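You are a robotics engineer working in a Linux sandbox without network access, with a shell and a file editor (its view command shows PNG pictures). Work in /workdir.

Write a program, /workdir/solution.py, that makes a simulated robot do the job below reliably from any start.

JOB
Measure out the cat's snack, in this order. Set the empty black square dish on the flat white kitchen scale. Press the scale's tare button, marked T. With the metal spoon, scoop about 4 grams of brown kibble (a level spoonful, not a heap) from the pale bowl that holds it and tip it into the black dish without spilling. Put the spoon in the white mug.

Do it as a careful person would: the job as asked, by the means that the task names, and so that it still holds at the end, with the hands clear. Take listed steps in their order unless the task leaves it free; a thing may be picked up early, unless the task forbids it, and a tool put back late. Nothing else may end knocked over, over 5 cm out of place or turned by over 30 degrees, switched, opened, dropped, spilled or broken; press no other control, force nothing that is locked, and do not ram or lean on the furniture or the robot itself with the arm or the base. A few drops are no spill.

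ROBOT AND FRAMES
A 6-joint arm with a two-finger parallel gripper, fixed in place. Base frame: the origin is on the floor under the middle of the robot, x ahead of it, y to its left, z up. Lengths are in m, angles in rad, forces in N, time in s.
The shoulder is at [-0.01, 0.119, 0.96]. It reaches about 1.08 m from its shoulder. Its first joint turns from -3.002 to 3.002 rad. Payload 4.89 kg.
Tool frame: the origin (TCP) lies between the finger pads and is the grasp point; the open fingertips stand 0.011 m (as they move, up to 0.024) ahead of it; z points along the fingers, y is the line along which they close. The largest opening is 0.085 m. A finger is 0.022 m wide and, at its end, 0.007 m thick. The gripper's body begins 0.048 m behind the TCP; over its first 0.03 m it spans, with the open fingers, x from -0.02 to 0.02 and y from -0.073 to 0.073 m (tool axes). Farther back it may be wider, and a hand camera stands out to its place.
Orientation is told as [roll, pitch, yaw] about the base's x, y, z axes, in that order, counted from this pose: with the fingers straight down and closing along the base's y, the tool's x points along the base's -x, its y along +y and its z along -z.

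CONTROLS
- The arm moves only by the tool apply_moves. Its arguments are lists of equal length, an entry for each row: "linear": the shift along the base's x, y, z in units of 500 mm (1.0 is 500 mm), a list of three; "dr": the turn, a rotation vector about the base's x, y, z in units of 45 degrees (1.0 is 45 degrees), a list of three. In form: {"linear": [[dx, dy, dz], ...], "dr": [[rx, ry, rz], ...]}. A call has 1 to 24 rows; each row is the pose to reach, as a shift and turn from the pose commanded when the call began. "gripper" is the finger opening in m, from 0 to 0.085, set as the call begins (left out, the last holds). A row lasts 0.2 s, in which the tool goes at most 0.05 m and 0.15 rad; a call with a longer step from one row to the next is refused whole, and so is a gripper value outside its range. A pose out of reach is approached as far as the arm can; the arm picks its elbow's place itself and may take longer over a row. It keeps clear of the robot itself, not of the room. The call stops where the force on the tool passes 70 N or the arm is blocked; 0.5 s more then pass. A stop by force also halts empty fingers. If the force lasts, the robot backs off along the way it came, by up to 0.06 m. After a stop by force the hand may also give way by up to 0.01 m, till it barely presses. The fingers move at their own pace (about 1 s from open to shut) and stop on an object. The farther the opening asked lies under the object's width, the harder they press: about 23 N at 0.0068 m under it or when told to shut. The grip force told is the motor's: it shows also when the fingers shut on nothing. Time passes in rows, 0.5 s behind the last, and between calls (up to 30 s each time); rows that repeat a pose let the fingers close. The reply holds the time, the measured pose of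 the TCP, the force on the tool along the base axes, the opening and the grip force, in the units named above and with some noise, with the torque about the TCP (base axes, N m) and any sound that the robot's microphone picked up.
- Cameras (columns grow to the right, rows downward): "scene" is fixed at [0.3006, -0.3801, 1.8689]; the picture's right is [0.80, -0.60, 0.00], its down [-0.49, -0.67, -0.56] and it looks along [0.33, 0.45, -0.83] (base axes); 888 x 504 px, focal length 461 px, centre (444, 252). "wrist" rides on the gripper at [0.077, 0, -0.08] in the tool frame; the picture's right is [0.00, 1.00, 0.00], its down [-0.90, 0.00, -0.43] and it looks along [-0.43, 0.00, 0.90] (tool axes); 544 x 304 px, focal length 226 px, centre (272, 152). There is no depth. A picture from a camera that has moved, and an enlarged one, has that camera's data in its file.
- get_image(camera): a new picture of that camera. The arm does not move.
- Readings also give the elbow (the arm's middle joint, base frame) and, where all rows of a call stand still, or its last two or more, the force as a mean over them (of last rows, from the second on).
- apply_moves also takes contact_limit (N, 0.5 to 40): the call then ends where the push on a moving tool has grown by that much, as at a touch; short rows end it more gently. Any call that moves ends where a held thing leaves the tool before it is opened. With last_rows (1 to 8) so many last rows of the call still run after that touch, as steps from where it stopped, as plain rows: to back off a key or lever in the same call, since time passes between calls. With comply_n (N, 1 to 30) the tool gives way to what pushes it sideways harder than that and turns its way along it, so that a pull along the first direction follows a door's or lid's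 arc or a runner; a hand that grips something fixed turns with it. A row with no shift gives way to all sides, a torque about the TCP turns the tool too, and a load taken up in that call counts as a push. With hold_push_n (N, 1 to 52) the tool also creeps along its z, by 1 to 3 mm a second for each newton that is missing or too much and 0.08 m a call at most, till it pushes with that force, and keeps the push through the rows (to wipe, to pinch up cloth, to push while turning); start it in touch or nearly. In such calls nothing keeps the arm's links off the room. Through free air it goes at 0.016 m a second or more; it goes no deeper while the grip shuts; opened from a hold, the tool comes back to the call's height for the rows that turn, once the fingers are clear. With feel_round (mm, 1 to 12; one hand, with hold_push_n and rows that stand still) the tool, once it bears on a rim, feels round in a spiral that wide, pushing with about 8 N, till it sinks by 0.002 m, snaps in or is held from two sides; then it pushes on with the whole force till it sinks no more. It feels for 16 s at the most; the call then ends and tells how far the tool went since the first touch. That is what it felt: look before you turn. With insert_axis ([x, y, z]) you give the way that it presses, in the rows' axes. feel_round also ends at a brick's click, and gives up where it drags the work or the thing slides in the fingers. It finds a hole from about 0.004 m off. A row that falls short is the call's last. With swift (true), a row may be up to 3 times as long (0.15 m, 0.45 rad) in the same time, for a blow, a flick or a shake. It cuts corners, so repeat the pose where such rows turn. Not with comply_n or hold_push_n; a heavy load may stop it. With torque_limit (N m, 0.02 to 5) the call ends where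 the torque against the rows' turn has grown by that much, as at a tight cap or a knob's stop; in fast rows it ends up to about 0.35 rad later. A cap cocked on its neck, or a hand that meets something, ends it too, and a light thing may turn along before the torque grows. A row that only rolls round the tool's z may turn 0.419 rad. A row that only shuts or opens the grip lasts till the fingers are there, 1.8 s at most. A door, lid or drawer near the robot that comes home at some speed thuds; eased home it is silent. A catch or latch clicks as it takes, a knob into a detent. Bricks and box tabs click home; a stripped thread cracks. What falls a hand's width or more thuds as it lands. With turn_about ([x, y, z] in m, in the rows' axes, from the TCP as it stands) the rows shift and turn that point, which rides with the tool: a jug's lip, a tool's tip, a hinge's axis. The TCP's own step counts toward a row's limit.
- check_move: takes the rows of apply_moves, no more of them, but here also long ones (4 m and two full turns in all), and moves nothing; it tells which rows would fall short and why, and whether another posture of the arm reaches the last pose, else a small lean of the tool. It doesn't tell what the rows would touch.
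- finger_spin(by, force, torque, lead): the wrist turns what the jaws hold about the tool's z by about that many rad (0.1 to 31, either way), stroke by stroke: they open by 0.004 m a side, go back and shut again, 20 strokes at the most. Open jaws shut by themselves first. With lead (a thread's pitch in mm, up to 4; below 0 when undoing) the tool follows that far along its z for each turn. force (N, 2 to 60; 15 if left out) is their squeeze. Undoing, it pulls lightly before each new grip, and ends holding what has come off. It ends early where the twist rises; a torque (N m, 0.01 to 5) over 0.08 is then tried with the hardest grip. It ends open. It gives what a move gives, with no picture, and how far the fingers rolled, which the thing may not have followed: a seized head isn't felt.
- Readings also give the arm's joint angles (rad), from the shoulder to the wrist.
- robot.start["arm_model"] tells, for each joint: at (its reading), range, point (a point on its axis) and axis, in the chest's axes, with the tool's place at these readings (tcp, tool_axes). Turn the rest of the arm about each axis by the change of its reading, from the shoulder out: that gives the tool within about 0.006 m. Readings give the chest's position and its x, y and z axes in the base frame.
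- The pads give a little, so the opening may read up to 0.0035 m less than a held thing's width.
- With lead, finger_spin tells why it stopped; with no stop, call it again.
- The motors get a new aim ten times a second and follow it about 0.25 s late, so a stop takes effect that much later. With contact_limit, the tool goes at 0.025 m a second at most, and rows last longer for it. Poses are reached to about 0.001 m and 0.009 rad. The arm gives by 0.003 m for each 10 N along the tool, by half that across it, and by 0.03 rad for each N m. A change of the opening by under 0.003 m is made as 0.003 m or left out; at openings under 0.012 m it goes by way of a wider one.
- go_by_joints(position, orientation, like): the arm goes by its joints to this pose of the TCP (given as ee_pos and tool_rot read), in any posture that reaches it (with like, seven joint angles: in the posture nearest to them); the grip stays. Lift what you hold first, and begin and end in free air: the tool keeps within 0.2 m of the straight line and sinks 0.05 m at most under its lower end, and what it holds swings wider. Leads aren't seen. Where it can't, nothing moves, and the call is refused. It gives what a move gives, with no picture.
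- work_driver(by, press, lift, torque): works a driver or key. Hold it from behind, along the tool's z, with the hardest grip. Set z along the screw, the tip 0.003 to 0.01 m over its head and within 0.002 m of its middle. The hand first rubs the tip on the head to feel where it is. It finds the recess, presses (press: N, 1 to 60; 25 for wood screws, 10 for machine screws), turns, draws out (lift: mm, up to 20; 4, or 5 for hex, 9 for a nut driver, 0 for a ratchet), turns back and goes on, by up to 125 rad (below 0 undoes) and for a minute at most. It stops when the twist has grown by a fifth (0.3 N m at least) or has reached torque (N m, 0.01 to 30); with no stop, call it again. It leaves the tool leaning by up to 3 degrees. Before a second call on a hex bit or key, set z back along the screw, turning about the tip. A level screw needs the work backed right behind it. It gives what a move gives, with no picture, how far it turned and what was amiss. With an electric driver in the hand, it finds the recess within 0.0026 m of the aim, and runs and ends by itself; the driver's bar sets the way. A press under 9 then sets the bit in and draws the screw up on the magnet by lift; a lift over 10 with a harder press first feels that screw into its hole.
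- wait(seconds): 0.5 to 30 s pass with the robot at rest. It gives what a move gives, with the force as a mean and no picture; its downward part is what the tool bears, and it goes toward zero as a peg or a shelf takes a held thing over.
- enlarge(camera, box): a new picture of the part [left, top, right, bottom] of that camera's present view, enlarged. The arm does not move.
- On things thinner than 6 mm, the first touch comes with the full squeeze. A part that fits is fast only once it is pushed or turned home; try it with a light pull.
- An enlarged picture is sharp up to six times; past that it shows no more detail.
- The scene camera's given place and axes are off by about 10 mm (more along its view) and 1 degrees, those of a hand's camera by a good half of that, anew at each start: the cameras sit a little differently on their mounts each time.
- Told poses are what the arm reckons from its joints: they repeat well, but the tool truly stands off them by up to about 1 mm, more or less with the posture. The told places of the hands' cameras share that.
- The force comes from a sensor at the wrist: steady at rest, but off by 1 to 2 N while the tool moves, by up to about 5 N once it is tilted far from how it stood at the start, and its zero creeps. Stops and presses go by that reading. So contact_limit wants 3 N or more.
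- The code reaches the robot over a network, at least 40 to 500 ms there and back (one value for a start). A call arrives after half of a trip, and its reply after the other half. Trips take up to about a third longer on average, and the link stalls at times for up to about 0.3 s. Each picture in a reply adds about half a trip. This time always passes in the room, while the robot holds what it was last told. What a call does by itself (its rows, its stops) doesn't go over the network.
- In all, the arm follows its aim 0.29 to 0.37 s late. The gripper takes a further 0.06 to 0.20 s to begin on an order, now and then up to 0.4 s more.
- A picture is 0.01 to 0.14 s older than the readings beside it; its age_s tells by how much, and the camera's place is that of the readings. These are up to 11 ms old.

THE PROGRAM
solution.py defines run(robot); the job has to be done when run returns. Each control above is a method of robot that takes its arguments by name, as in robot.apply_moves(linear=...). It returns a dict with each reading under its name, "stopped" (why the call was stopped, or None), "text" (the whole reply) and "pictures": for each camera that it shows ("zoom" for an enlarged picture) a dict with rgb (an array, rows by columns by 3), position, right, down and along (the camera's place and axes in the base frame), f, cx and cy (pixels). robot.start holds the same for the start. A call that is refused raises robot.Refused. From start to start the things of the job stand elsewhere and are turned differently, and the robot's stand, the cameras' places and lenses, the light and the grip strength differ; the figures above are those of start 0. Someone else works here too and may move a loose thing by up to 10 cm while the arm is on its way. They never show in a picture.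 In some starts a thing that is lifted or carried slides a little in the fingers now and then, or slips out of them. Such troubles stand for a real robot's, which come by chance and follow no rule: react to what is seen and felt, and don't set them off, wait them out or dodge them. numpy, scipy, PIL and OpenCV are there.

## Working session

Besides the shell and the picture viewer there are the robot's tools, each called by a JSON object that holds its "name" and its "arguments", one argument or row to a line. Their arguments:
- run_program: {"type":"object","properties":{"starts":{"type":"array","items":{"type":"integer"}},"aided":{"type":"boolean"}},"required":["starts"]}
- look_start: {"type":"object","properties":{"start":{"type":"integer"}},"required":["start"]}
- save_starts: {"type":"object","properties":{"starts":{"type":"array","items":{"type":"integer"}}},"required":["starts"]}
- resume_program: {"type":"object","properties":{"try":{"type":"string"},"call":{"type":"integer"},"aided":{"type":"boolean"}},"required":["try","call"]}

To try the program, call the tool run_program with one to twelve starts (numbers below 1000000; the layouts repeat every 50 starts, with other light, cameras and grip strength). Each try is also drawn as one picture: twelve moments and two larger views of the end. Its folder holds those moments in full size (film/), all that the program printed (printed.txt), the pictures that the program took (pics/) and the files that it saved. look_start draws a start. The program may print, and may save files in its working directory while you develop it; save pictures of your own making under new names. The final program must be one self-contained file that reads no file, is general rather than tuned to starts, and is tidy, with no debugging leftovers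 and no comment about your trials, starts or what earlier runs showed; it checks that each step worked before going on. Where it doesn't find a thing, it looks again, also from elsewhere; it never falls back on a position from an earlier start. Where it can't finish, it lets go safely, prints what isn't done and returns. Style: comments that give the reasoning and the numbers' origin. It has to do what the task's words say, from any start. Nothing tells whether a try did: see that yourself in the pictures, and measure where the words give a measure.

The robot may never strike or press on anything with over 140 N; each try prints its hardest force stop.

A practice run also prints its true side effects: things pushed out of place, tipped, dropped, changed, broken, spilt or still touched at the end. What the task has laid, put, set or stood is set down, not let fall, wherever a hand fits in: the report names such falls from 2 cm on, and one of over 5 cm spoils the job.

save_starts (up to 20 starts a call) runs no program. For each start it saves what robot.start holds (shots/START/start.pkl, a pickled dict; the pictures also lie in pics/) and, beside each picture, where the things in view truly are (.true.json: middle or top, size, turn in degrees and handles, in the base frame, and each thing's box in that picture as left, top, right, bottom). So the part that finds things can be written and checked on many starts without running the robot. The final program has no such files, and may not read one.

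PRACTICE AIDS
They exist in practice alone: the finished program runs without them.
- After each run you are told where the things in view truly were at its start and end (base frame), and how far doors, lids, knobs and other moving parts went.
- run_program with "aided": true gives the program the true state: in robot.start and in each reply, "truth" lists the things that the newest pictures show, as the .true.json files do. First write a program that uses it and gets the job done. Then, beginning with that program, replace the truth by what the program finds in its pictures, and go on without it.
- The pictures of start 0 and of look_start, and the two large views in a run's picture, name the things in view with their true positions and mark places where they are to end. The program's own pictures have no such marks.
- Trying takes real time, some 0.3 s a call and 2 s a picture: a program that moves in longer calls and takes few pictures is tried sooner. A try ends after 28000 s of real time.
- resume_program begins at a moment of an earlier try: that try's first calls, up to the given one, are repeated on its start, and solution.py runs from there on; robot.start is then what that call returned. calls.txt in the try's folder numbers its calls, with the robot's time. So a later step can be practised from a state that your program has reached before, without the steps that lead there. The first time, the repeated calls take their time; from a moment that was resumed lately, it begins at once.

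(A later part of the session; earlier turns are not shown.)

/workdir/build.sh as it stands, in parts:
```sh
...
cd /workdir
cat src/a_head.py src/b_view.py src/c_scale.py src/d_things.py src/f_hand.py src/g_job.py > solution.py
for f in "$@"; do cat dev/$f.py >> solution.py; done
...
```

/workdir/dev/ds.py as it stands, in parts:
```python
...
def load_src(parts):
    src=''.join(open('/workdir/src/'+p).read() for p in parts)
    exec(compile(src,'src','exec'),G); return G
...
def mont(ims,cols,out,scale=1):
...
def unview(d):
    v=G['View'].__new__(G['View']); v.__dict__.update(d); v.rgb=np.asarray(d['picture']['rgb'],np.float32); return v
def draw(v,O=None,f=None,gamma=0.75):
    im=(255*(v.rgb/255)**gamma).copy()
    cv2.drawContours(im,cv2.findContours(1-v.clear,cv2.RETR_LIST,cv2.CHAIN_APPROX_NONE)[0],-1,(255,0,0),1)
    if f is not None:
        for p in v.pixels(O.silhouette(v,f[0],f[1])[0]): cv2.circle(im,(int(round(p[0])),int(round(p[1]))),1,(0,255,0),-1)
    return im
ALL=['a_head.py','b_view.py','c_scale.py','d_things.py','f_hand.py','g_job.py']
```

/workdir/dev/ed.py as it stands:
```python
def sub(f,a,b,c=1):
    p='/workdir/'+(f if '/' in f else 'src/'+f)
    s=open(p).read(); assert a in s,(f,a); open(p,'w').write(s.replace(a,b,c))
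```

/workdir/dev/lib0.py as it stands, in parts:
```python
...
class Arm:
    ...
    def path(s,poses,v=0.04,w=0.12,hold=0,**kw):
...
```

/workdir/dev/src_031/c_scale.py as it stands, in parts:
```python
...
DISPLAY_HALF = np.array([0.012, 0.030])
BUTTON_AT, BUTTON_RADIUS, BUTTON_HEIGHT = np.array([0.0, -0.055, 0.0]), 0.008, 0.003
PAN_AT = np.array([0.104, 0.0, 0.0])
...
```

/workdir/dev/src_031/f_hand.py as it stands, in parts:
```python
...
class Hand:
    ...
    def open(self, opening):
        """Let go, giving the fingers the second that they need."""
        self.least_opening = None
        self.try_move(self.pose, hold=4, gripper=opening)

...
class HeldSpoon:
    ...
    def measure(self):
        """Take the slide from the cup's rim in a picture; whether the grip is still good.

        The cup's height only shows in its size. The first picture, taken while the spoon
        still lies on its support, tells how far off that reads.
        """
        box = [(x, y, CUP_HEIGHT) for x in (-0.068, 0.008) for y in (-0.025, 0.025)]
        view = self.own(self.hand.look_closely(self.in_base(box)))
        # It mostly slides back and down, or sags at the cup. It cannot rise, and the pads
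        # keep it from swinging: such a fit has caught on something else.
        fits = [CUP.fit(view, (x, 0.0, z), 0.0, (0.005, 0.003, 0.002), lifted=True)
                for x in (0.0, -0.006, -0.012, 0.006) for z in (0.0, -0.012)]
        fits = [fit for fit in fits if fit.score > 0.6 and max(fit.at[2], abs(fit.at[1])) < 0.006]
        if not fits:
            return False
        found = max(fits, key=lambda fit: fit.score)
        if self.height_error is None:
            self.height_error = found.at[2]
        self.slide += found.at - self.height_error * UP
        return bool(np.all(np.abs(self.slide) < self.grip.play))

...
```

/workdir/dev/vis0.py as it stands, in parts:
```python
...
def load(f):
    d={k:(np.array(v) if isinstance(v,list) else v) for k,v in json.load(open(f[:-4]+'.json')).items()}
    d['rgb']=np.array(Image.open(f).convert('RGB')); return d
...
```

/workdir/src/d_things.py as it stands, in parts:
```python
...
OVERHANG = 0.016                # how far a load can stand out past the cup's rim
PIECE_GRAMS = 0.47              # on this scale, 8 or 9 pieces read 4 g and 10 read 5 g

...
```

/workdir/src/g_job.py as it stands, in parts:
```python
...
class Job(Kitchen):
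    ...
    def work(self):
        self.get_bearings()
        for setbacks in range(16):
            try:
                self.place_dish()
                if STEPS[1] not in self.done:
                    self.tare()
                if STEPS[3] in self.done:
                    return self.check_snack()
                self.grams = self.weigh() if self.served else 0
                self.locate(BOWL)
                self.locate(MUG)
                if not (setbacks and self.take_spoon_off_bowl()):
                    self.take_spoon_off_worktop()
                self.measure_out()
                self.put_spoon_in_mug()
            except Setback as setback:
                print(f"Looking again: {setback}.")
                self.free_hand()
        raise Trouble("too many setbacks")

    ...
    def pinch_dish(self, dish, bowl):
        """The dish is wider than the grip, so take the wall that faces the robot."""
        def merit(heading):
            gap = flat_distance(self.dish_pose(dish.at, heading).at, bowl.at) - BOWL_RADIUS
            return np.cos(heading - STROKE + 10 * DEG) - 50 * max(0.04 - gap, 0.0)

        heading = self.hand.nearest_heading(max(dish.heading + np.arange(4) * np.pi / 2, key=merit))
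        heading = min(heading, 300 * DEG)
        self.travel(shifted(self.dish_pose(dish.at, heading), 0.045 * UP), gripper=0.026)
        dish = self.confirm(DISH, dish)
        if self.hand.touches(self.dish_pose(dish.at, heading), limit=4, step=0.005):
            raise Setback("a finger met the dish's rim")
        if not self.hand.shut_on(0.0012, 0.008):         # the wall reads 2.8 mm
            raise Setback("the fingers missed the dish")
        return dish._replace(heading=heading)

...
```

{"name": "run_program", "arguments": {
  "starts": [28,29,52,64,66,67,75,76]
}}

```text
start 28: the program ran to its end; ended at 281 s after 168 calls; force stops 0; side effects: none; picture: runs/032_start28/film.png
truly, at the start (base frame, m): feeder dish middle [0.616, -0.048, 0.932], turned -72.0 degrees; kitchen scale pan top [0.668, -0.26, 0.928], turned -90.0 degrees; kitchen scale tare button middle [0.564, -0.315, 0.929], slid to -0.0 (shut 0.0, open 0.002); dessert spoon middle [0.633, 0.368, 0.914], turned 22.0 degrees; cat bowl middle [0.589, 0.139, 0.932], turned 89.0 degrees; mug middle [0.816, 0.324, 0.96], turned -120.0 degrees
truly, at the end (base frame, m): feeder dish middle [0.669, -0.26, 0.95], turned -90.0 degrees; kitchen scale pan top [0.668, -0.26, 0.928], turned -90.0 degrees; kitchen scale tare button middle [0.564, -0.315, 0.929], slid to -0.0 (shut 0.0, open 0.002); dessert spoon middle [0.847, 0.336, 0.995], turned -11.0 degrees; cat bowl middle [0.59, 0.138, 0.932], turned 88.0 degrees; mug middle [0.816, 0.324, 0.96], turned -120.0 degrees; kitchen scale middle [0.65, -0.26, 0.919], turned -90.0 degrees; microwave door middle [0.798, -0.359, 1.046], turned to 0.0 degrees (shut 0.0, open 100.0); frother lid middle [0.785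, -0.1, 1.098], turned -110.0 degrees; match box middle [0.87, -0.24, 1.184], turned -10.0 degrees; frothing jug middle [0.793, -0.078, 1.022], turned -110.0 degrees; milk frother start button middle [0.727, -0.079, 0.941], slid to -0.0 (shut 0.0, open 0.002); chocolate gift box middle [0.66, -0.49, 0.942], turned -94.0 degrees; milk frother middle [0.785, -0.1, 0.939], turned -110.0 degrees; microwave timer dial middle [0.77, -0.589, 1.004], turned to 0.0 degrees (shut 0.0, open 300.0); popcorn bag middle [0.98, -0.397, 1.212]
truly, parts that move: kitchen scale tare button slides from 0 (shut) to 2 (open) mm: -0 at the start, -0 to 1.5 on the way, -0 at the end; kettle lid turns from 0 (shut) to 82 (open) degrees: -0 at the start, -0 to -0 on the way, -0 at the end; dishwasher start button slides from 0 (shut) to 2 (open) mm: -0 at the start, -0 to -0 on the way, -0 at the end; milk frother start button slides from 0 (shut) to 2 (open) mm: -0 at the start, -0 to -0 on the way, -0 at the end; washing machine program dial turns from 0 (shut) to 315 (open) degrees: 0 at the start, 0 to 0 on the way, 0 at the end; microwave door turns from 0 (shut) to 100 (open) degrees: 0 at the start, 0 to 0 on the way, 0 at the end; microwave power dial turns from 0 (shut) to 180 (open) degrees: 180 at the start, 180 to 180 on the way, 180 at the end; microwave timer dial turns from 0 (shut) to 300 (open) degrees: 0 at the start, 0 to 0 on the way, 0 at the end
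Looking again: the dish is not where it was.
Looking again: the held thing slipped out.
Done: the scale shows 4 g, and the spoon is in the mug.
counts [9]

start 29: the program ran to its end; ended at 338 s after 175 calls; force stops 0; side effects: none; picture: runs/032_start29/film.png
truly, at the start (base frame, m): feeder dish middle [0.585, -0.03, 0.932], turned 166.0 degrees; kitchen scale pan top [0.668, -0.26, 0.928], turned -90.0 degrees; kitchen scale tare button middle [0.564, -0.315, 0.929], slid to -0.0 (shut 0.0, open 0.002); dessert spoon middle [0.598, 0.397, 0.914], turned -135.0 degrees; cat bowl middle [0.594, 0.133, 0.932], turned 153.0 degrees; mug middle [0.816, 0.324, 0.96], turned -120.0 degrees
truly, at the end (base frame, m): feeder dish middle [0.668, -0.259, 0.95], turned 180.0 degrees; kitchen scale pan top [0.668, -0.26, 0.928], turned -90.0 degrees; kitchen scale tare button middle [0.564, -0.315, 0.929], slid to -0.0 (shut 0.0, open 0.002); dessert spoon middle [0.847, 0.337, 0.995], turned -17.0 degrees; cat bowl middle [0.594, 0.133, 0.932], turned 153.0 degrees; mug middle [0.816, 0.324, 0.96], turned -120.0 degrees; kitchen scale middle [0.65, -0.26, 0.919], turned -90.0 degrees; microwave door middle [0.798, -0.359, 1.046], turned to 0.0 degrees (shut 0.0, open 100.0); frother lid middle [0.785, -0.1, 1.098], turned -110.0 degrees; match box middle [0.87, -0.24, 1.184], turned -10.0 degrees; frothing jug middle [0.793, -0.078, 1.022], turned -110.0 degrees; milk frother start button middle [0.727, -0.079, 0.941], slid to -0.0 (shut 0.0, open 0.002); chocolate gift box middle [0.66, -0.49, 0.942], turned -94.0 degrees; milk frother middle [0.785, -0.1, 0.939], turned -110.0 degrees; microwave power dial middle [0.77, -0.589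, 1.097], turned to 180.0 degrees (shut 0.0, open 180.0); microwave timer dial middle [0.77, -0.589, 1.004], turned to 0.0 degrees (shut 0.0, open 300.0)
truly, parts that move: kitchen scale tare button slides from 0 (shut) to 2 (open) mm: -0 at the start, -0 to 1 on the way, -0 at the end; kettle lid turns from 0 (shut) to 82 (open) degrees: -0 at the start, -0 to -0 on the way, -0 at the end; milk frother start button slides from 0 (shut) to 2 (open) mm: -0 at the start, -0 to -0 on the way, -0 at the end; microwave door turns from 0 (shut) to 100 (open) degrees: 0 at the start, 0 to 0 on the way, 0 at the end; microwave power dial turns from 0 (shut) to 180 (open) degrees: 180 at the start, 180 to 180 on the way, 180 at the end; microwave timer dial turns from 0 (shut) to 300 (open) degrees: 0 at the start, 0 to 0 on the way, 0 at the end; microwave turntable turns from 0 (shut) to 90 (open) degrees: 0 at the start, 0 to 0 on the way, 0 at the end; washing machine soap drawer slides from 0 (shut) to 200 (open) mm: 0 at the start, 0 to 0 on the way, 0 at the end
Looking again: the held thing slipped out.
Done: the scale shows 4 g, and the spoon is in the mug.
counts [6, 7, 14, 9]

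start 52: the program ran to its end; ended at 222 s after 133 calls; force stops 0; side effects: none; picture: runs/032_start52/film.png
truly, at the start (base frame, m): feeder dish middle [0.596, -0.134, 0.932], turned 93.0 degrees; kitchen scale pan top [0.668, -0.31, 0.928], turned -90.0 degrees; kitchen scale tare button middle [0.564, -0.365, 0.929], slid to -0.0 (shut 0.0, open 0.002); dessert spoon middle [0.659, 0.316, 0.914], turned -142.0 degrees; cat bowl middle [0.62, 0.02, 0.932], turned 2.0 degrees; mug middle [0.816, 0.274, 0.96], turned -120.0 degrees
truly, at the end (base frame, m): feeder dish middle [0.669, -0.309, 0.95], turned 90.0 degrees; kitchen scale pan top [0.668, -0.31, 0.928], turned -90.0 degrees; kitchen scale tare button middle [0.564, -0.365, 0.929], slid to -0.0 (shut 0.0, open 0.002); dessert spoon middle [0.847, 0.287, 0.995], turned -21.0 degrees; cat bowl middle [0.62, 0.02, 0.932], turned 2.0 degrees; mug middle [0.816, 0.274, 0.96], turned -120.0 degrees; kitchen scale middle [0.65, -0.31, 0.919], turned -90.0 degrees; microwave door middle [0.798, -0.409, 1.046], turned to 0.0 degrees (shut 0.0, open 100.0); frother lid middle [0.785, -0.15, 1.098], turned -110.0 degrees; match box middle [0.87, -0.29, 1.184], turned -10.0 degrees; frothing jug middle [0.793, -0.128, 1.022], turned -110.0 degrees; milk frother start button middle [0.727, -0.129, 0.941], slid to -0.0 (shut 0.0, open 0.002); chocolate gift box middle [0.66, -0.54, 0.942], turned -94.0 degrees; milk frother middle [0.785, -0.15, 0.939], turned -110.0 degrees; microwave power dial middle [0.77, -0.638, 1.097], turned to 180.0 degrees (shut 0.0, open 180.0); microwave timer dial middle [0.77, -0.638, 1.004], turned to 0.0 degrees (shut 0.0, open 300.0)
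truly, parts that move: kitchen scale tare button slides from 0 (shut) to 2 (open) mm: -0 at the start, -0 to 1.4 on the way, -0 at the end; kettle lid turns from 0 (shut) to 82 (open) degrees: -0 at the start, -0 to -0 on the way, -0 at the end; milk frother start button slides from 0 (shut) to 2 (open) mm: -0 at the start, -0 to -0 on the way, -0 at the end; washing machine soap drawer slides from 0 (shut) to 200 (open) mm: 0 at the start, 0 to 0 on the way, 0 at the end; microwave door turns from 0 (shut) to 100 (open) degrees: 0 at the start, 0 to 0 on the way, 0 at the end; microwave power dial turns from 0 (shut) to 180 (open) degrees: 180 at the start, 180 to 180 on the way, 180 at the end; microwave turntable turns from 0 (shut) to 90 (open) degrees: 0 at the start, 0 to 0 on the way, 0 at the end; microwave timer dial turns from 0 (shut) to 300 (open) degrees: 0 at the start, 0 to 0 on the way, 0 at the end
Done: the scale shows 4 g, and the spoon is in the mug.
counts [10, 8]

start 64: the program ran to its end; ended at 268 s after 155 calls; force stops 0; side effects: none; picture: runs/032_start64/film.png
truly, at the start (base frame, m): feeder dish middle [0.667, -0.089, 0.932], turned 115.0 degrees; kitchen scale pan top [0.718, -0.26, 0.928], turned -90.0 degrees; kitchen scale tare button middle [0.614, -0.315, 0.929], slid to -0.0 (shut 0.0, open 0.002); dessert spoon middle [0.689, 0.291, 0.914], turned 122.0 degrees; cat bowl middle [0.67, 0.12, 0.932], turned -90.0 degrees; mug middle [0.866, 0.324, 0.96], turned -120.0 degrees
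truly, at the end (base frame, m): feeder dish middle [0.719, -0.261, 0.95], turned 90.0 degrees; kitchen scale pan top [0.718, -0.26, 0.928], turned -90.0 degrees; kitchen scale tare button middle [0.614, -0.315, 0.929], slid to -0.0 (shut 0.0, open 0.002); dessert spoon middle [0.897, 0.337, 0.99], turned -97.0 degrees; cat bowl middle [0.67, 0.12, 0.932], turned -90.0 degrees; mug middle [0.866, 0.324, 0.96], turned -120.0 degrees; kitchen scale middle [0.7, -0.26, 0.919], turned -90.0 degrees; microwave door middle [0.848, -0.359, 1.046], turned to 0.0 degrees (shut 0.0, open 100.0); frother lid middle [0.835, -0.1, 1.098], turned -110.0 degrees; match box middle [0.92, -0.24, 1.184], turned -10.0 degrees; frothing jug middle [0.843, -0.078, 1.022], turned -110.0 degrees; milk frother start button middle [0.777, -0.079, 0.941], slid to -0.0 (shut 0.0, open 0.002); chocolate gift box middle [0.71, -0.49, 0.942], turned -94.0 degrees; milk frother middle [0.835, -0.1, 0.939], turned -110.0 degrees; microwave power dial middle [0.82, -0.589, 1.097], turned to 180.0 degrees (shut 0.0, open 180.0); microwave timer dial middle [0.82, -0.589, 1.004], turned to 0.0 degrees (shut 0.0, open 300.0)
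truly, parts that move: kitchen scale tare button slides from 0 (shut) to 2 (open) mm: -0 at the start, -0 to 1.5 on the way, -0 at the end; kettle lid turns from 0 (shut) to 82 (open) degrees: -0 at the start, -0 to -0 on the way, -0 at the end; dishwasher start button slides from 0 (shut) to 2 (open) mm: -0 at the start, -0 to -0 on the way, -0 at the end; milk frother start button slides from 0 (shut) to 2 (open) mm: -0 at the start, -0 to -0 on the way, -0 at the end; washing machine program dial turns from 0 (shut) to 315 (open) degrees: 0 at the start, 0 to 0 on the way, 0 at the end; microwave door turns from 0 (shut) to 100 (open) degrees: 0 at the start, 0 to 0 on the way, 0 at the end; microwave power dial turns from 0 (shut) to 180 (open) degrees: 180 at the start, 180 to 180 on the way, 180 at the end; microwave turntable turns from 0 (shut) to 90 (open) degrees: 0 at the start, 0 to 0 on the way, 0 at the end
Looking again: the spoon is not where it was.
Done: the scale shows 4 g, and the spoon is in the mug.
counts [6, 9]

start 66: the program ran to its end; ended at 260 s after 150 calls; force stops 0; side effects: none; picture: runs/032_start66/film.png
truly, at the start (base frame, m): feeder dish middle [0.612, -0.144, 0.932], turned 100.0 degrees; kitchen scale pan top [0.668, -0.31, 0.928], turned -90.0 degrees; kitchen scale tare button middle [0.564, -0.365, 0.929], slid to -0.0 (shut 0.0, open 0.002); dessert spoon middle [0.577, 0.384, 0.914], turned -35.0 degrees; cat bowl middle [0.629, 0.04, 0.932], turned -96.0 degrees; mug middle [0.816, 0.274, 0.96], turned -120.0 degrees
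truly, at the end (base frame, m): feeder dish middle [0.67, -0.309, 0.95], turned 90.0 degrees; kitchen scale pan top [0.668, -0.31, 0.928], turned -90.0 degrees; kitchen scale tare button middle [0.564, -0.365, 0.929], slid to -0.0 (shut 0.0, open 0.002); dessert spoon middle [0.844, 0.281, 0.992], turned 61.0 degrees; cat bowl middle [0.629, 0.04, 0.932], turned -96.0 degrees; mug middle [0.816, 0.274, 0.96], turned -120.0 degrees; kitchen scale middle [0.65, -0.31, 0.919], turned -90.0 degrees; microwave door middle [0.798, -0.409, 1.046], turned to 0.0 degrees (shut 0.0, open 100.0); frother lid middle [0.785, -0.15, 1.098], turned -110.0 degrees; match box middle [0.87, -0.29, 1.184], turned -10.0 degrees; frothing jug middle [0.793, -0.128, 1.022], turned -110.0 degrees; milk frother start button middle [0.727, -0.129, 0.941], slid to -0.0 (shut 0.0, open 0.002); chocolate gift box middle [0.66, -0.54, 0.942], turned -94.0 degrees; milk frother middle [0.785, -0.15, 0.939], turned -110.0 degrees; microwave power dial middle [0.77, -0.639, 1.097], turned to 180.0 degrees (shut 0.0, open 180.0); microwave timer dial middle [0.77, -0.639, 1.004], turned to 0.0 degrees (shut 0.0, open 300.0)
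truly, parts that move: kitchen scale tare button slides from 0 (shut) to 2 (open) mm: -0 at the start, -0 to 1.5 on the way, -0 at the end; kettle lid turns from 0 (shut) to 82 (open) degrees: -0 at the start, -0 to -0 on the way, -0 at the end; milk frother start button slides from 0 (shut) to 2 (open) mm: -0 at the start, -0 to -0 on the way, -0 at the end; washing machine soap drawer slides from 0 (shut) to 200 (open) mm: 0 at the start, 0 to 0 on the way, 0 at the end; microwave door turns from 0 (shut) to 100 (open) degrees: 0 at the start, 0 to 0 on the way, 0 at the end; microwave power dial turns from 0 (shut) to 180 (open) degrees: 180 at the start, 180 to 180 on the way, 180 at the end; washing machine program dial turns from 0 (shut) to 315 (open) degrees: 0 at the start, 0 to 0 on the way, 0 at the end; microwave turntable turns from 0 (shut) to 90 (open) degrees: 0 at the start, 0 to 0 on the way, 0 at the end
Looking again: the dish is not where it was.
Done: the scale shows 4 g, and the spoon is in the mug.
counts [3, 9]

start 67: the program ran to its end; ended at 379 s after 229 calls; force stops 0; side effects: none; picture: runs/032_start67/film.png
truly, at the start (base frame, m): feeder dish middle [0.53, 0.013, 0.932], turned 74.0 degrees; kitchen scale pan top [0.618, -0.31, 0.928], turned -90.0 degrees; kitchen scale tare button middle [0.514, -0.365, 0.929], slid to -0.0 (shut 0.0, open 0.002); dessert spoon middle [0.581, 0.406, 0.914], turned -60.0 degrees; cat bowl middle [0.57, 0.207, 0.932], turned -152.0 degrees; mug middle [0.766, 0.274, 0.96], turned -120.0 degrees; frother lid middle [0.735, -0.15, 1.098], turned -110.0 degrees; kitchen scale middle [0.6, -0.31, 0.919], turned -90.0 degrees; match box middle [0.82, -0.29, 1.184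], turned -10.0 degrees
truly, at the end (base frame, m): feeder dish middle [0.619, -0.309, 0.95], turned 90.0 degrees; kitchen scale pan top [0.618, -0.31, 0.928], turned -90.0 degrees; kitchen scale tare button middle [0.514, -0.365, 0.929], slid to -0.0 (shut 0.0, open 0.002); dessert spoon middle [0.797, 0.287, 0.99], turned -101.0 degrees; cat bowl middle [0.57, 0.207, 0.932], turned -152.0 degrees; mug middle [0.766, 0.274, 0.96], turned -120.0 degrees; kitchen scale middle [0.6, -0.31, 0.919], turned -90.0 degrees; microwave door middle [0.748, -0.409, 1.046], turned to 0.0 degrees (shut 0.0, open 100.0); frother lid middle [0.735, -0.15, 1.098], turned -110.0 degrees; match box middle [0.82, -0.29, 1.184], turned -10.0 degrees; frothing jug middle [0.743, -0.128, 1.022], turned -110.0 degrees; milk frother start button middle [0.677, -0.129, 0.941], slid to -0.0 (shut 0.0, open 0.002); chocolate gift box middle [0.61, -0.54, 0.942], turned -94.0 degrees; milk frother middle [0.735, -0.15, 0.939], turned -110.0 degrees; microwave power dial middle [0.72, -0.638, 1.097], turned to 180.0 degrees (shut 0.0, open 180.0); microwave timer dial middle [0.72, -0.638, 1.004], turned to 0.0 degrees (shut 0.0, open 300.0)
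truly, parts that move: kitchen scale tare button slides from 0 (shut) to 2 (open) mm: -0 at the start, -0 to 1.5 on the way, -0 at the end; kettle lid turns from 0 (shut) to 82 (open) degrees: -0 at the start, -0 to -0 on the way, -0 at the end; kettle switch turns from 0 (shut) to 14 (open) degrees: 0 at the start, 0 to 0 on the way, 0 at the end; milk frother start button slides from 0 (shut) to 2 (open) mm: -0 at the start, -0 to -0 on the way, -0 at the end; washing machine soap drawer slides from 0 (shut) to 200 (open) mm: 0 at the start, 0 to 0 on the way, 0 at the end; microwave door turns from 0 (shut) to 100 (open) degrees: 0 at the start, 0 to 0 on the way, 0 at the end; microwave power dial turns from 0 (shut) to 180 (open) degrees: 180 at the start, 180 to 180 on the way, 180 at the end; washing machine program dial turns from 0 (shut) to 315 (open) degrees: 0 at the start, 0 to 0 on the way, 0 at the end
Looking again: the held thing slipped out.
Looking again: the held thing slipped out.
Done: the scale shows 4 g, and the spoon is in the mug.
counts [11, 7, 7, 11, 9]

start 75: the program ran to its end; ended at 216 s after 115 calls; force stops 0; side effects: none; picture: runs/032_start75/film.png
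truly, at the start (base frame, m): feeder dish middle [0.529, -0.095, 0.932], turned -63.0 degrees; kitchen scale pan top [0.618, -0.26, 0.928], turned -90.0 degrees; kitchen scale tare button middle [0.514, -0.315, 0.929], slid to -0.0 (shut 0.0, open 0.002); dessert spoon middle [0.618, 0.417, 0.914], turned -168.0 degrees; cat bowl middle [0.565, 0.162, 0.932], turned 129.0 degrees; mug middle [0.766, 0.324, 0.96], turned -120.0 degrees; frother lid middle [0.735, -0.1, 1.098], turned -110.0 degrees; frothing jug middle [0.743, -0.078, 1.022], turned -110.0 degrees; match box middle [0.82, -0.24, 1.184], turned -10.0 degrees; milk frother start button middle [0.677, -0.079, 0.941], slid to -0.0 (shut 0.0, open 0.002); kitchen scale middle [0.6, -0.26, 0.919], turned -90.0 degrees; milk frother middle [0.735, -0.1, 0.939], turned -110.0 degrees; microwave door middle [0.748, -0.359, 1.046], turned to 0.0 degrees (shut 0.0, open 100.0)
truly, at the end (base frame, m): feeder dish middle [0.619, -0.26, 0.95], turned -90.0 degrees; kitchen scale pan top [0.618, -0.26, 0.928], turned -90.0 degrees; kitchen scale tare button middle [0.514, -0.315, 0.929], slid to -0.0 (shut 0.0, open 0.002); dessert spoon middle [0.796, 0.336, 0.995], turned 5.0 degrees; cat bowl middle [0.565, 0.162, 0.932], turned 129.0 degrees; mug middle [0.766, 0.324, 0.96], turned -120.0 degrees; kitchen scale middle [0.6, -0.26, 0.919], turned -90.0 degrees; microwave door middle [0.748, -0.359, 1.046], turned to 0.0 degrees (shut 0.0, open 100.0); frother lid middle [0.735, -0.1, 1.098], turned -110.0 degrees; match box middle [0.82, -0.24, 1.184], turned -10.0 degrees; frothing jug middle [0.743, -0.078, 1.022], turned -110.0 degrees; milk frother start button middle [0.677, -0.079, 0.941], slid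 to -0.0 (shut 0.0, open 0.002); chocolate gift box middle [0.61, -0.49, 0.942], turned -94.0 degrees; milk frother middle [0.735, -0.1, 0.939], turned -110.0 degrees; microwave power dial middle [0.72, -0.588, 1.097], turned to 180.0 degrees (shut 0.0, open 180.0); microwave timer dial middle [0.72, -0.588, 1.004], turned to 0.0 degrees (shut 0.0, open 300.0)
truly, parts that move: kitchen scale tare button slides from 0 (shut) to 2 (open) mm: -0 at the start, -0 to 1.4 on the way, -0 at the end; milk frother start button slides from 0 (shut) to 2 (open) mm: -0 at the start, -0 to -0 on the way, -0 at the end; microwave door turns from 0 (shut) to 100 (open) degrees: 0 at the start, 0 to 0 on the way, 0 at the end; kettle lid turns from 0 (shut) to 82 (open) degrees: -0 at the start, -0 to -0 on the way, -0 at the end; kettle switch turns from 0 (shut) to 14 (open) degrees: 0 at the start, 0 to 0 on the way, 0 at the end; microwave power dial turns from 0 (shut) to 180 (open) degrees: 180 at the start, 180 to 180 on the way, 180 at the end; microwave timer dial turns from 0 (shut) to 300 (open) degrees: 0 at the start, 0 to 0 on the way, 0 at the end; microwave turntable turns from 0 (shut) to 90 (open) degrees: 0 at the start, 0 to 0 on the way, 0 at the end
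Done: the scale shows 4 g, and the spoon is in the mug.
counts [8]

start 76: the program ran to its end; ended at 239 s after 145 calls; force stops 0; side effects: none; picture: runs/032_start76/film.png
truly, at the start (base frame, m): feeder dish middle [0.552, -0.081, 0.932], turned -42.0 degrees; kitchen scale pan top [0.618, -0.31, 0.928], turned -90.0 degrees; kitchen scale tare button middle [0.514, -0.365, 0.929], slid to -0.0 (shut 0.0, open 0.002); dessert spoon middle [0.638, 0.323, 0.914], turned -164.0 degrees; cat bowl middle [0.555, 0.119, 0.932], turned -39.0 degrees; mug middle [0.766, 0.274, 0.96], turned -120.0 degrees; frother lid middle [0.735, -0.15, 1.098], turned -110.0 degrees; kitchen scale middle [0.6, -0.31, 0.919], turned -90.0 degrees; match box middle [0.82, -0.29, 1.184], turned -10.0 degrees
truly, at the end (base frame, m): feeder dish middle [0.618, -0.309, 0.95], turned 0.0 degrees; kitchen scale pan top [0.618, -0.31, 0.928], turned -90.0 degrees; kitchen scale tare button middle [0.514, -0.365, 0.929], slid to -0.0 (shut 0.0, open 0.002); dessert spoon middle [0.794, 0.282, 0.992], turned 61.0 degrees; cat bowl middle [0.555, 0.119, 0.932], turned -39.0 degrees; mug middle [0.766, 0.274, 0.96], turned -120.0 degrees; kitchen scale middle [0.6, -0.31, 0.919], turned -90.0 degrees; microwave door middle [0.748, -0.409, 1.046], turned to 0.0 degrees (shut 0.0, open 100.0); frother lid middle [0.735, -0.15, 1.098], turned -110.0 degrees; match box middle [0.82, -0.29, 1.184], turned -10.0 degrees; frothing jug middle [0.743, -0.128, 1.022], turned -110.0 degrees; milk frother start button middle [0.677, -0.129, 0.941], slid to -0.0 (shut 0.0, open 0.002); chocolate gift box middle [0.61, -0.54, 0.942], turned -94.0 degrees; milk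 frother middle [0.735, -0.15, 0.939], turned -110.0 degrees; microwave power dial middle [0.72, -0.638, 1.097], turned to 180.0 degrees (shut 0.0, open 180.0); microwave timer dial middle [0.72, -0.638, 1.004], turned to 0.0 degrees (shut 0.0, open 300.0)
truly, parts that move: kitchen scale tare button slides from 0 (shut) to 2 (open) mm: -0 at the start, -0 to 1.1 on the way, -0 at the end; kettle lid turns from 0 (shut) to 82 (open) degrees: -0 at the start, -0 to -0 on the way, -0 at the end; kettle switch turns from 0 (shut) to 14 (open) degrees: 0 at the start, 0 to 0 on the way, 0 at the end; milk frother start button slides from 0 (shut) to 2 (open) mm: -0 at the start, -0 to -0 on the way, -0 at the end; microwave door turns from 0 (shut) to 100 (open) degrees: 0 at the start, 0 to 0 on the way, 0 at the end; microwave power dial turns from 0 (shut) to 180 (open) degrees: 180 at the start, 180 to 180 on the way, 180 at the end; microwave timer dial turns from 0 (shut) to 300 (open) degrees: 0 at the start, 0 to 0 on the way, 0 at the end; microwave turntable turns from 0 (shut) to 90 (open) degrees: 0 at the start, 0 to 0 on the way, 0 at the end
Looking again: the held thing slipped out.
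Done: the scale shows 4 g, and the spoon is in the mug.
counts [9]
```

```bash
cd /workdir && for d in runs/032_start*; do echo == $d; grep -E "seat|left the" $d/trace.txt | cut -c1-100 | head -14; done; head -30 dev/t29.py; head -20 dev/t21.py
```

```text
== runs/032_start28
 126.0 seat err 0.8 slide [-0.3 -0.4  0. ] open 0.0089 True
 146.3 seat err 0.1 slide [ 2.  -0.1  0. ] open 0.0092 True
 150.2 seat err 0.1 slide [ 1.9 -0.2  0. ] open 0.0092 True
 156.9    stop: stopped in row 10: the held thing left the tool; the commanded pose is now the measu
 191.2 seat err 1.1 slide [-0.6  0.3  0. ] open 0.0092 True
 195.4 seat err 1.1 slide [-0.6  0.1 -0.1] open 0.0092 True
 204.6 seat err 1.1 slide [ 0.3 -0.1  0. ] open 0.0089 True
 208.1 seat err 1.1 slide [ 0.3 -0.1  0.1] open 0.0089 True
 233.2 seat err 1.1 slide [-3.3  0.  -1.6] open 0.0089 True
 243.6 seat err 1.5 slide [-0.5  0.4  0. ] open 0.0112 True
 247.1 seat err 1.5 slide [-2.5  0.1 -6.9] open 0.0108 True
 252.2 seat err 1.5 slide [-2.4  0.1 -6.8] open 0.0108 True
== runs/032_start29
 115.4 seat err 0.2 slide [0.4 0.2 0. ] open 0.0087 True
 166.9 seat err 0.6 slide [ 0.7 -0.   0. ] open 0.0087 True
 185.3 seat err 0.1 slide [2.4 0.1 0. ] open 0.0087 True
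 189.0 seat err 0.1 slide [ 2.4 -0.1  0. ] open 0.0087 True
 205.1 seat err 0.1 slide [-2.4 -0.2 -2.6] open 0.0087 True
 221.4 seat err 0.1 slide [-8.4 -0.2 -2.6] open 0.0084 False
 231.9 seat err 1.0 slide [0.1 0.1 0. ] open 0.0087 True
 236.4 seat err 1.0 slide [ 0.1 -0.1  0.1] open 0.0087 True
 252.5 seat err 1.0 slide [ 0.2 -0.2  0.1] open 0.0087 True
 281.3 seat err 1.0 slide [-12.9  -0.3  -3.7] open 0.0081 False
 293.6 seat err 1.5 slide [-2.5 -0.2  0. ] open 0.0109 True
 297.9 seat err 1.5 slide [-2.7 -0.3  0.3] open 0.0109 True
 304.0 seat err 1.5 slide [-2.4 -0.2 -0.1] open 0.0109 True
== runs/032_start52
 100.6 seat err 1.3 slide [ 0.1 -0.   0. ] open 0.0088 True
 117.6 seat err 1.2 slide [2.5 0.2 0. ] open 0.0092 True
 120.7 seat err 1.2 slide [  0.2  -0.6 -13.4] open 0.0088 False
 130.4 seat err 1.5 slide [-0.2 -0.1  0. ] open 0.0088 True
 134.0 seat err 1.5 slide [-0.2 -0.1  0.2] open 0.0088 True
 148.3 seat err 1.5 slide [-0.2 -0.   0.2] open 0.0088 True
 172.7 seat err 1.5 slide [-5.9  0.1 -1.9] open 0.0085 False
 183.9 seat err 1.3 slide [0.2 0.1 0. ] open 0.0112 True
 187.6 seat err 1.3 slide [ 0.1 -0.   0.3] open 0.0112 True
 192.8 seat err 1.3 slide [-1.5 -0.  -4. ] open 0.0109 True
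== runs/032_start64
 142.9 seat err 0.6 slide [-0.6 -0.1  0. ] open 0.0087 True
 159.9 seat err 1.4 slide [ 2.2 -0.1  0. ] open 0.0092 True
 163.1 seat err 1.4 slide [ 2.  -0.1 -0.2] open 0.0092 True
 177.8 seat err 1.4 slide [-1.3  0.2 -6.1] open 0.0087 False
 188.4 seat err 0.8 slide [-0.8  0.1  0. ] open 0.0087 True
 192.2 seat err 0.8 slide [-0.8  0.1  0.3] open 0.0087 True
 218.0 seat err 0.8 slide [-0.9  0.3 -0. ] open 0.0087 True
 229.2 seat err 1.4 slide [-0.7  0.2  0. ] open 0.0112 True
 233.0 seat err 1.4 slide [-0.8  0.1 -0.1] open 0.0112 True
 238.5 seat err 1.4 slide [-1.6  0.2 -9.5] open 0.0109 True
== runs/032_start66
 129.6 seat err 1.1 slide [-0.1  0.5  0. ] open 0.0088 True
 151.4 seat err 1.0 slide [2.  0.3 0. ] open 0.0091 True
 155.5 seat err 1.0 slide [-1.1  0.1 -2.6] open 0.0088 True
 169.8 seat err 1.0 slide [-10.3   0.2  -3.3] open 0.0080 False
 179.7 seat err 1.6 slide [0.1 0.2 0. ] open 0.0088 True
 183.3 seat err 1.6 slide [-3.7  0.2 -1.5] open 0.0088 True
 208.2 seat err 1.6 slide [-6.1  0.2 -2.5] open 0.0084 False
 219.4 seat err 1.7 slide [-0.1  0.6  0. ] open 0.0112 True
 223.1 seat err 1.7 slide [-0.3  0.4  0. ] open 0.0112 True
 228.5 seat err 1.7 slide [-0.1  0.3 -0.2] open 0.0112 True
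== runs/032_start67
 100.8 seat err 1.3 slide [-0.5 -0.5  0. ] open 0.0087 True
 102.3    stop: stopped in row 2: the held thing left the tool; the commanded pose is now the measur
 145.0 seat err 1.1 slide [0.2 0.2 0. ] open 0.0087 True
 166.5 seat err -0.7 slide [ 1.7 -0.2  0. ] open 0.0087 True
 170.3 seat err -0.7 slide [ -1.8   0.4 -13.6] open 0.0087 False
 180.1 seat err 1.1 slide [0.4 0.6 0. ] open 0.0087 True
 183.7 seat err 1.1 slide [ 0.4  0.4 -0.1] open 0.0087 True
 197.5 seat err 1.1 slide [ 0.5  0.2 -0. ] open 0.0087 True
 211.2 seat err 1.1 slide [ 0.4  0.2 -0.1] open 0.0087 True
 224.9 seat err 1.1 slide [-5.7  0.2 -4.3] open 0.0084 False
 234.9 seat err 1.8 slide [-0.4 -0.   0. ] open 0.0087 True
 238.3 seat err 1.8 slide [-0.4 -0.1  0.2] open 0.0087 True
 252.2 seat err 1.8 slide [-0.4  0.1  0.1] open 0.0087 True
 279.0 seat err 1.8 slide [-8.7  0.2 -4.7] open 0.0084 False
== runs/032_start75
 112.3 seat err 0.9 slide [0.1 0.  0. ] open 0.0088 True
 129.3 seat err 0.3 slide [2.8 0.3 0. ] open 0.0088 True
 132.9 seat err 0.3 slide [2.7 0.2 0.1] open 0.0088 True
 161.3 seat err 0.3 slide [ 2.7  0.1 -0. ] open 0.0088 True
 173.6 seat err 1.1 slide [0.2 0.3 0. ] open 0.0112 True
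 177.8 seat err 1.1 slide [0.  0.1 0.2] open 0.0112 True
 183.7 seat err 1.1 slide [0.2 0.1 0. ] open 0.0112 True
== runs/032_start76
  51.0    stop: stopped in row 14: the held thing left the tool; the commanded pose is now the measu
 135.0 seat err 0.8 slide [-0.3  0.2  0. ] open 0.0088 True
 150.2 seat err 0.2 slide [-2.9 -0.1  0. ] open 0.0088 True
 154.1 seat err 0.2 slide [-11.6   0.   -3.5] open 0.0080 False
 162.9 seat err -0.1 slide [ 0.6 -0.   0. ] open 0.0088 True
 166.5 seat err -0.1 slide [ 0.4 -0.   0.2] open 0.0088 True
 191.8 seat err -0.1 slide [-4.9  0.  -2. ] open 0.0084 True
 202.1 seat err 0.1 slide [0.8 0.6 0. ] open 0.0112 True
 205.8 seat err 0.1 slide [0.4 0.4 0.3] open 0.0112 True
 211.0 seat err 0.1 slide [0.5 0.3 0.9] open 0.0112 True
import sys,pickle; sys.path.insert(0,'dev')
from ds import *
g=load_src(ALL); globals().update(g)
ims=[]
for r in sys.argv[1:]:
    L=pickle.load(open(f'runs/{r}/log.pkl','rb'))
    es=[e for e in L if e['tag']=='count'][-5:]+[e for e in L if e['tag']=='dish'][-1:]
    for e in es:
        v=unview(e['views'][0] if e['tag']=='count' else e['view'])
        im=draw(v,gamma=0.7)[:,120:424].copy()
        cv2.putText(im,r[4:]+' '+str(e.get('n','')),(3,295),0,0.6,(0,255,0),2); ims.append(im)
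mont(ims,4,'a',1.1)
import sys; sys.path.insert(0,'dev')
from ds import *
g=load_src(ALL); globals().update(g)
ims=[]
for r in sys.argv[1:]:
    L=pickle.load(open(r+'/log.pkl','rb'))
    E=[e for e in L if e['tag']=='mouth'][-1:]
    for e in E:
        im=draw(unview(e['view'])); cv2.putText(im,r[5:],(5,20),0,0.6,(255,255,0),1); ims.append(im)
mont(ims,2 if len(ims)<7 else 3,'a',1.3 if len(ims)<7 else 1)
```

```bash
cd /workdir && python dev/t21.py runs/032_start* && cp view/a.png view/b.png && cat > dev/t30.py <<'E'
import sys,pickle; sys.path.insert(0,'dev')
from ds import *
g=load_src(ALL); globals().update(g)
ims=[]
for r in sys.argv[1:]:
    L=pickle.load(open(f'{r}/log.pkl','rb'))
    es=[e for e in L if e['tag']=='count'][-1:]+[e for e in L if e['tag']=='dish'][-1:]
    for e in es:
        v=unview(e['views'][0] if e['tag']=='count' else e['view'])
        im=draw(v,gamma=0.7)[:,120:424].copy()
        cv2.putText(im,r[9:]+' '+str(e.get('n','')),(3,295),0,0.6,(0,255,0),2); ims.append(im)
mont(ims,4,'a',1.0)
E
python dev/t30.py runs/032_start*
```

```text
(no output)
```

View /workdir/view/a.png

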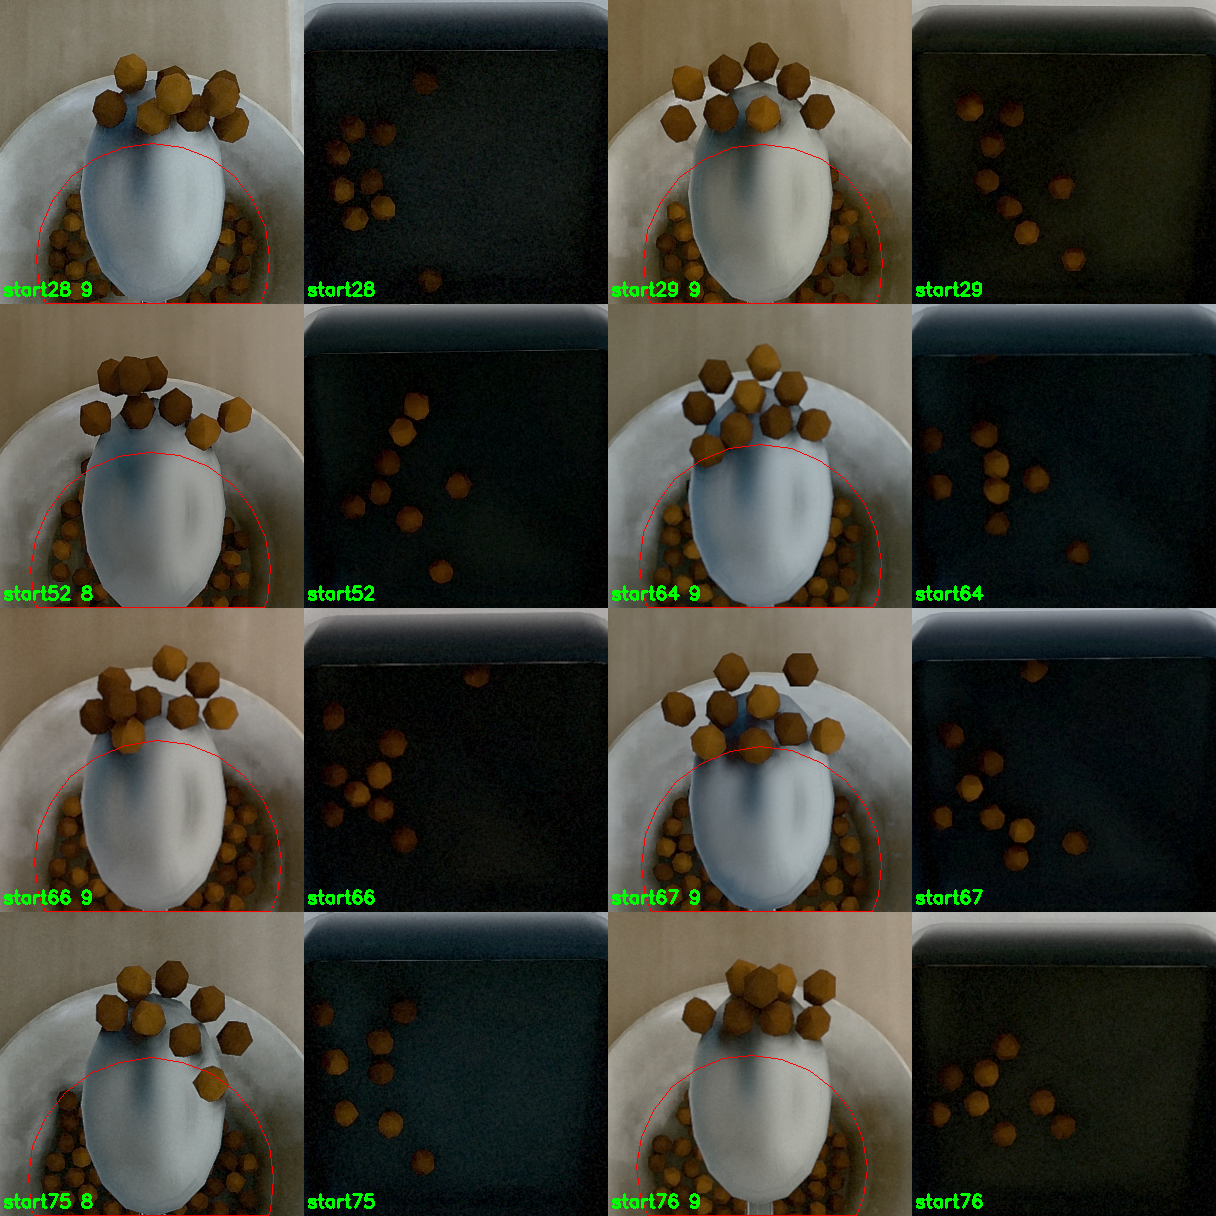

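View /workdir/view/b.png

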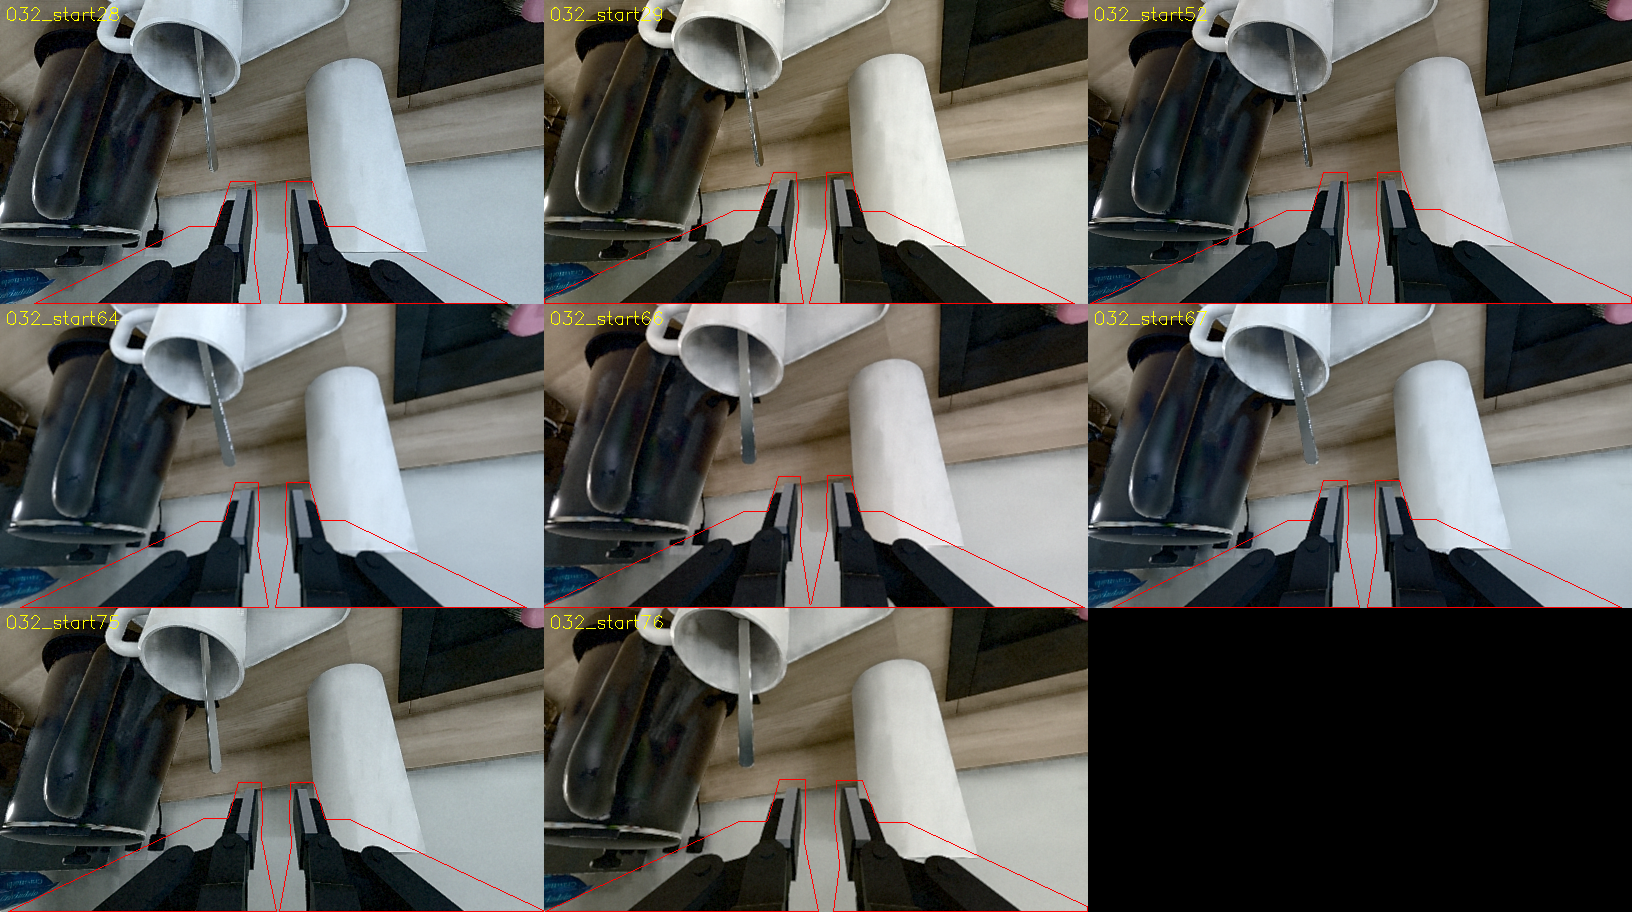

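```bash
cd /workdir && python - <<'E'
import sys
sys.path.insert(0,'dev')
from ed import sub
sub('src/c_scale.py','BUTTON_AT, BUTTON_RADIUS, BUTTON_HEIGHT = np.array([0.0, -0.055, 0.0]), 0.008, 0.003','BUTTON_AT, BUTTON_HEIGHT = np.array([0.0, -0.055, 0.0]), 0.003')
sub('src/d_things.py','PIECE_GRAMS = 0.47              # on this scale, 8 or 9 pieces read 4 g and 10 read 5 g','PIECE_GRAMS = 0.47              # by the scale, so 8 or 9 pieces make 4 g')
sub('src/f_hand.py','''        # It mostly slides back and down, or sags at the cup. It cannot rise, and the pads
        # keep it from swinging: such a fit has caught on something else.
''','''        # Scooping pushes it back, and its weight makes the cup sag. It cannot rise, and the
        # pads keep it from swinging: such a fit has caught on something else.
''')
sub('src/g_job.py','# the wall reads 2.8 mm','# the wall is 3 mm thick')
sub('src/g_job.py','''        for setbacks in range(16):
''','''        # Each round takes up the job where it stands; the last one only checks the result.
        for setbacks in range(16):
''')
E
./build.sh && grep -n -i -E "trial|start [0-9]|run [0-9]|debug|pickle|open\(\"|truth|TODO|earlier" solution.py; awk 'length>100' solution.py | wc -l; tail -20 solution.py; md5sum solution.py; cp solution.py dev/solution_final_a.py
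```

```text
1460 solution.py
0
        if abs(self.grams - TARGET_GRAMS) > 1:
            self.done.discard(STEPS[2])
        self.hand.rise(0.1)


def run(robot):
    job = Job(robot)
    try:
        job.work()
    except (Trouble, robot.Refused) as trouble:
        print(f"Stopping: {trouble}.")
        try:
            job.free_hand()
        except (Trouble, robot.Refused):
            job.hand.open(0.026)
    missing = [step for step in STEPS if step not in job.done]
    if missing:
        print(f"Not done: {'; '.join(missing)}. The scale last showed {job.grams} g.")
    else:
        print(f"Done: the scale shows {job.grams} g, and the spoon is in the mug.")
bebf816695c0a2dd18102d678b4189f6  solution.py
```

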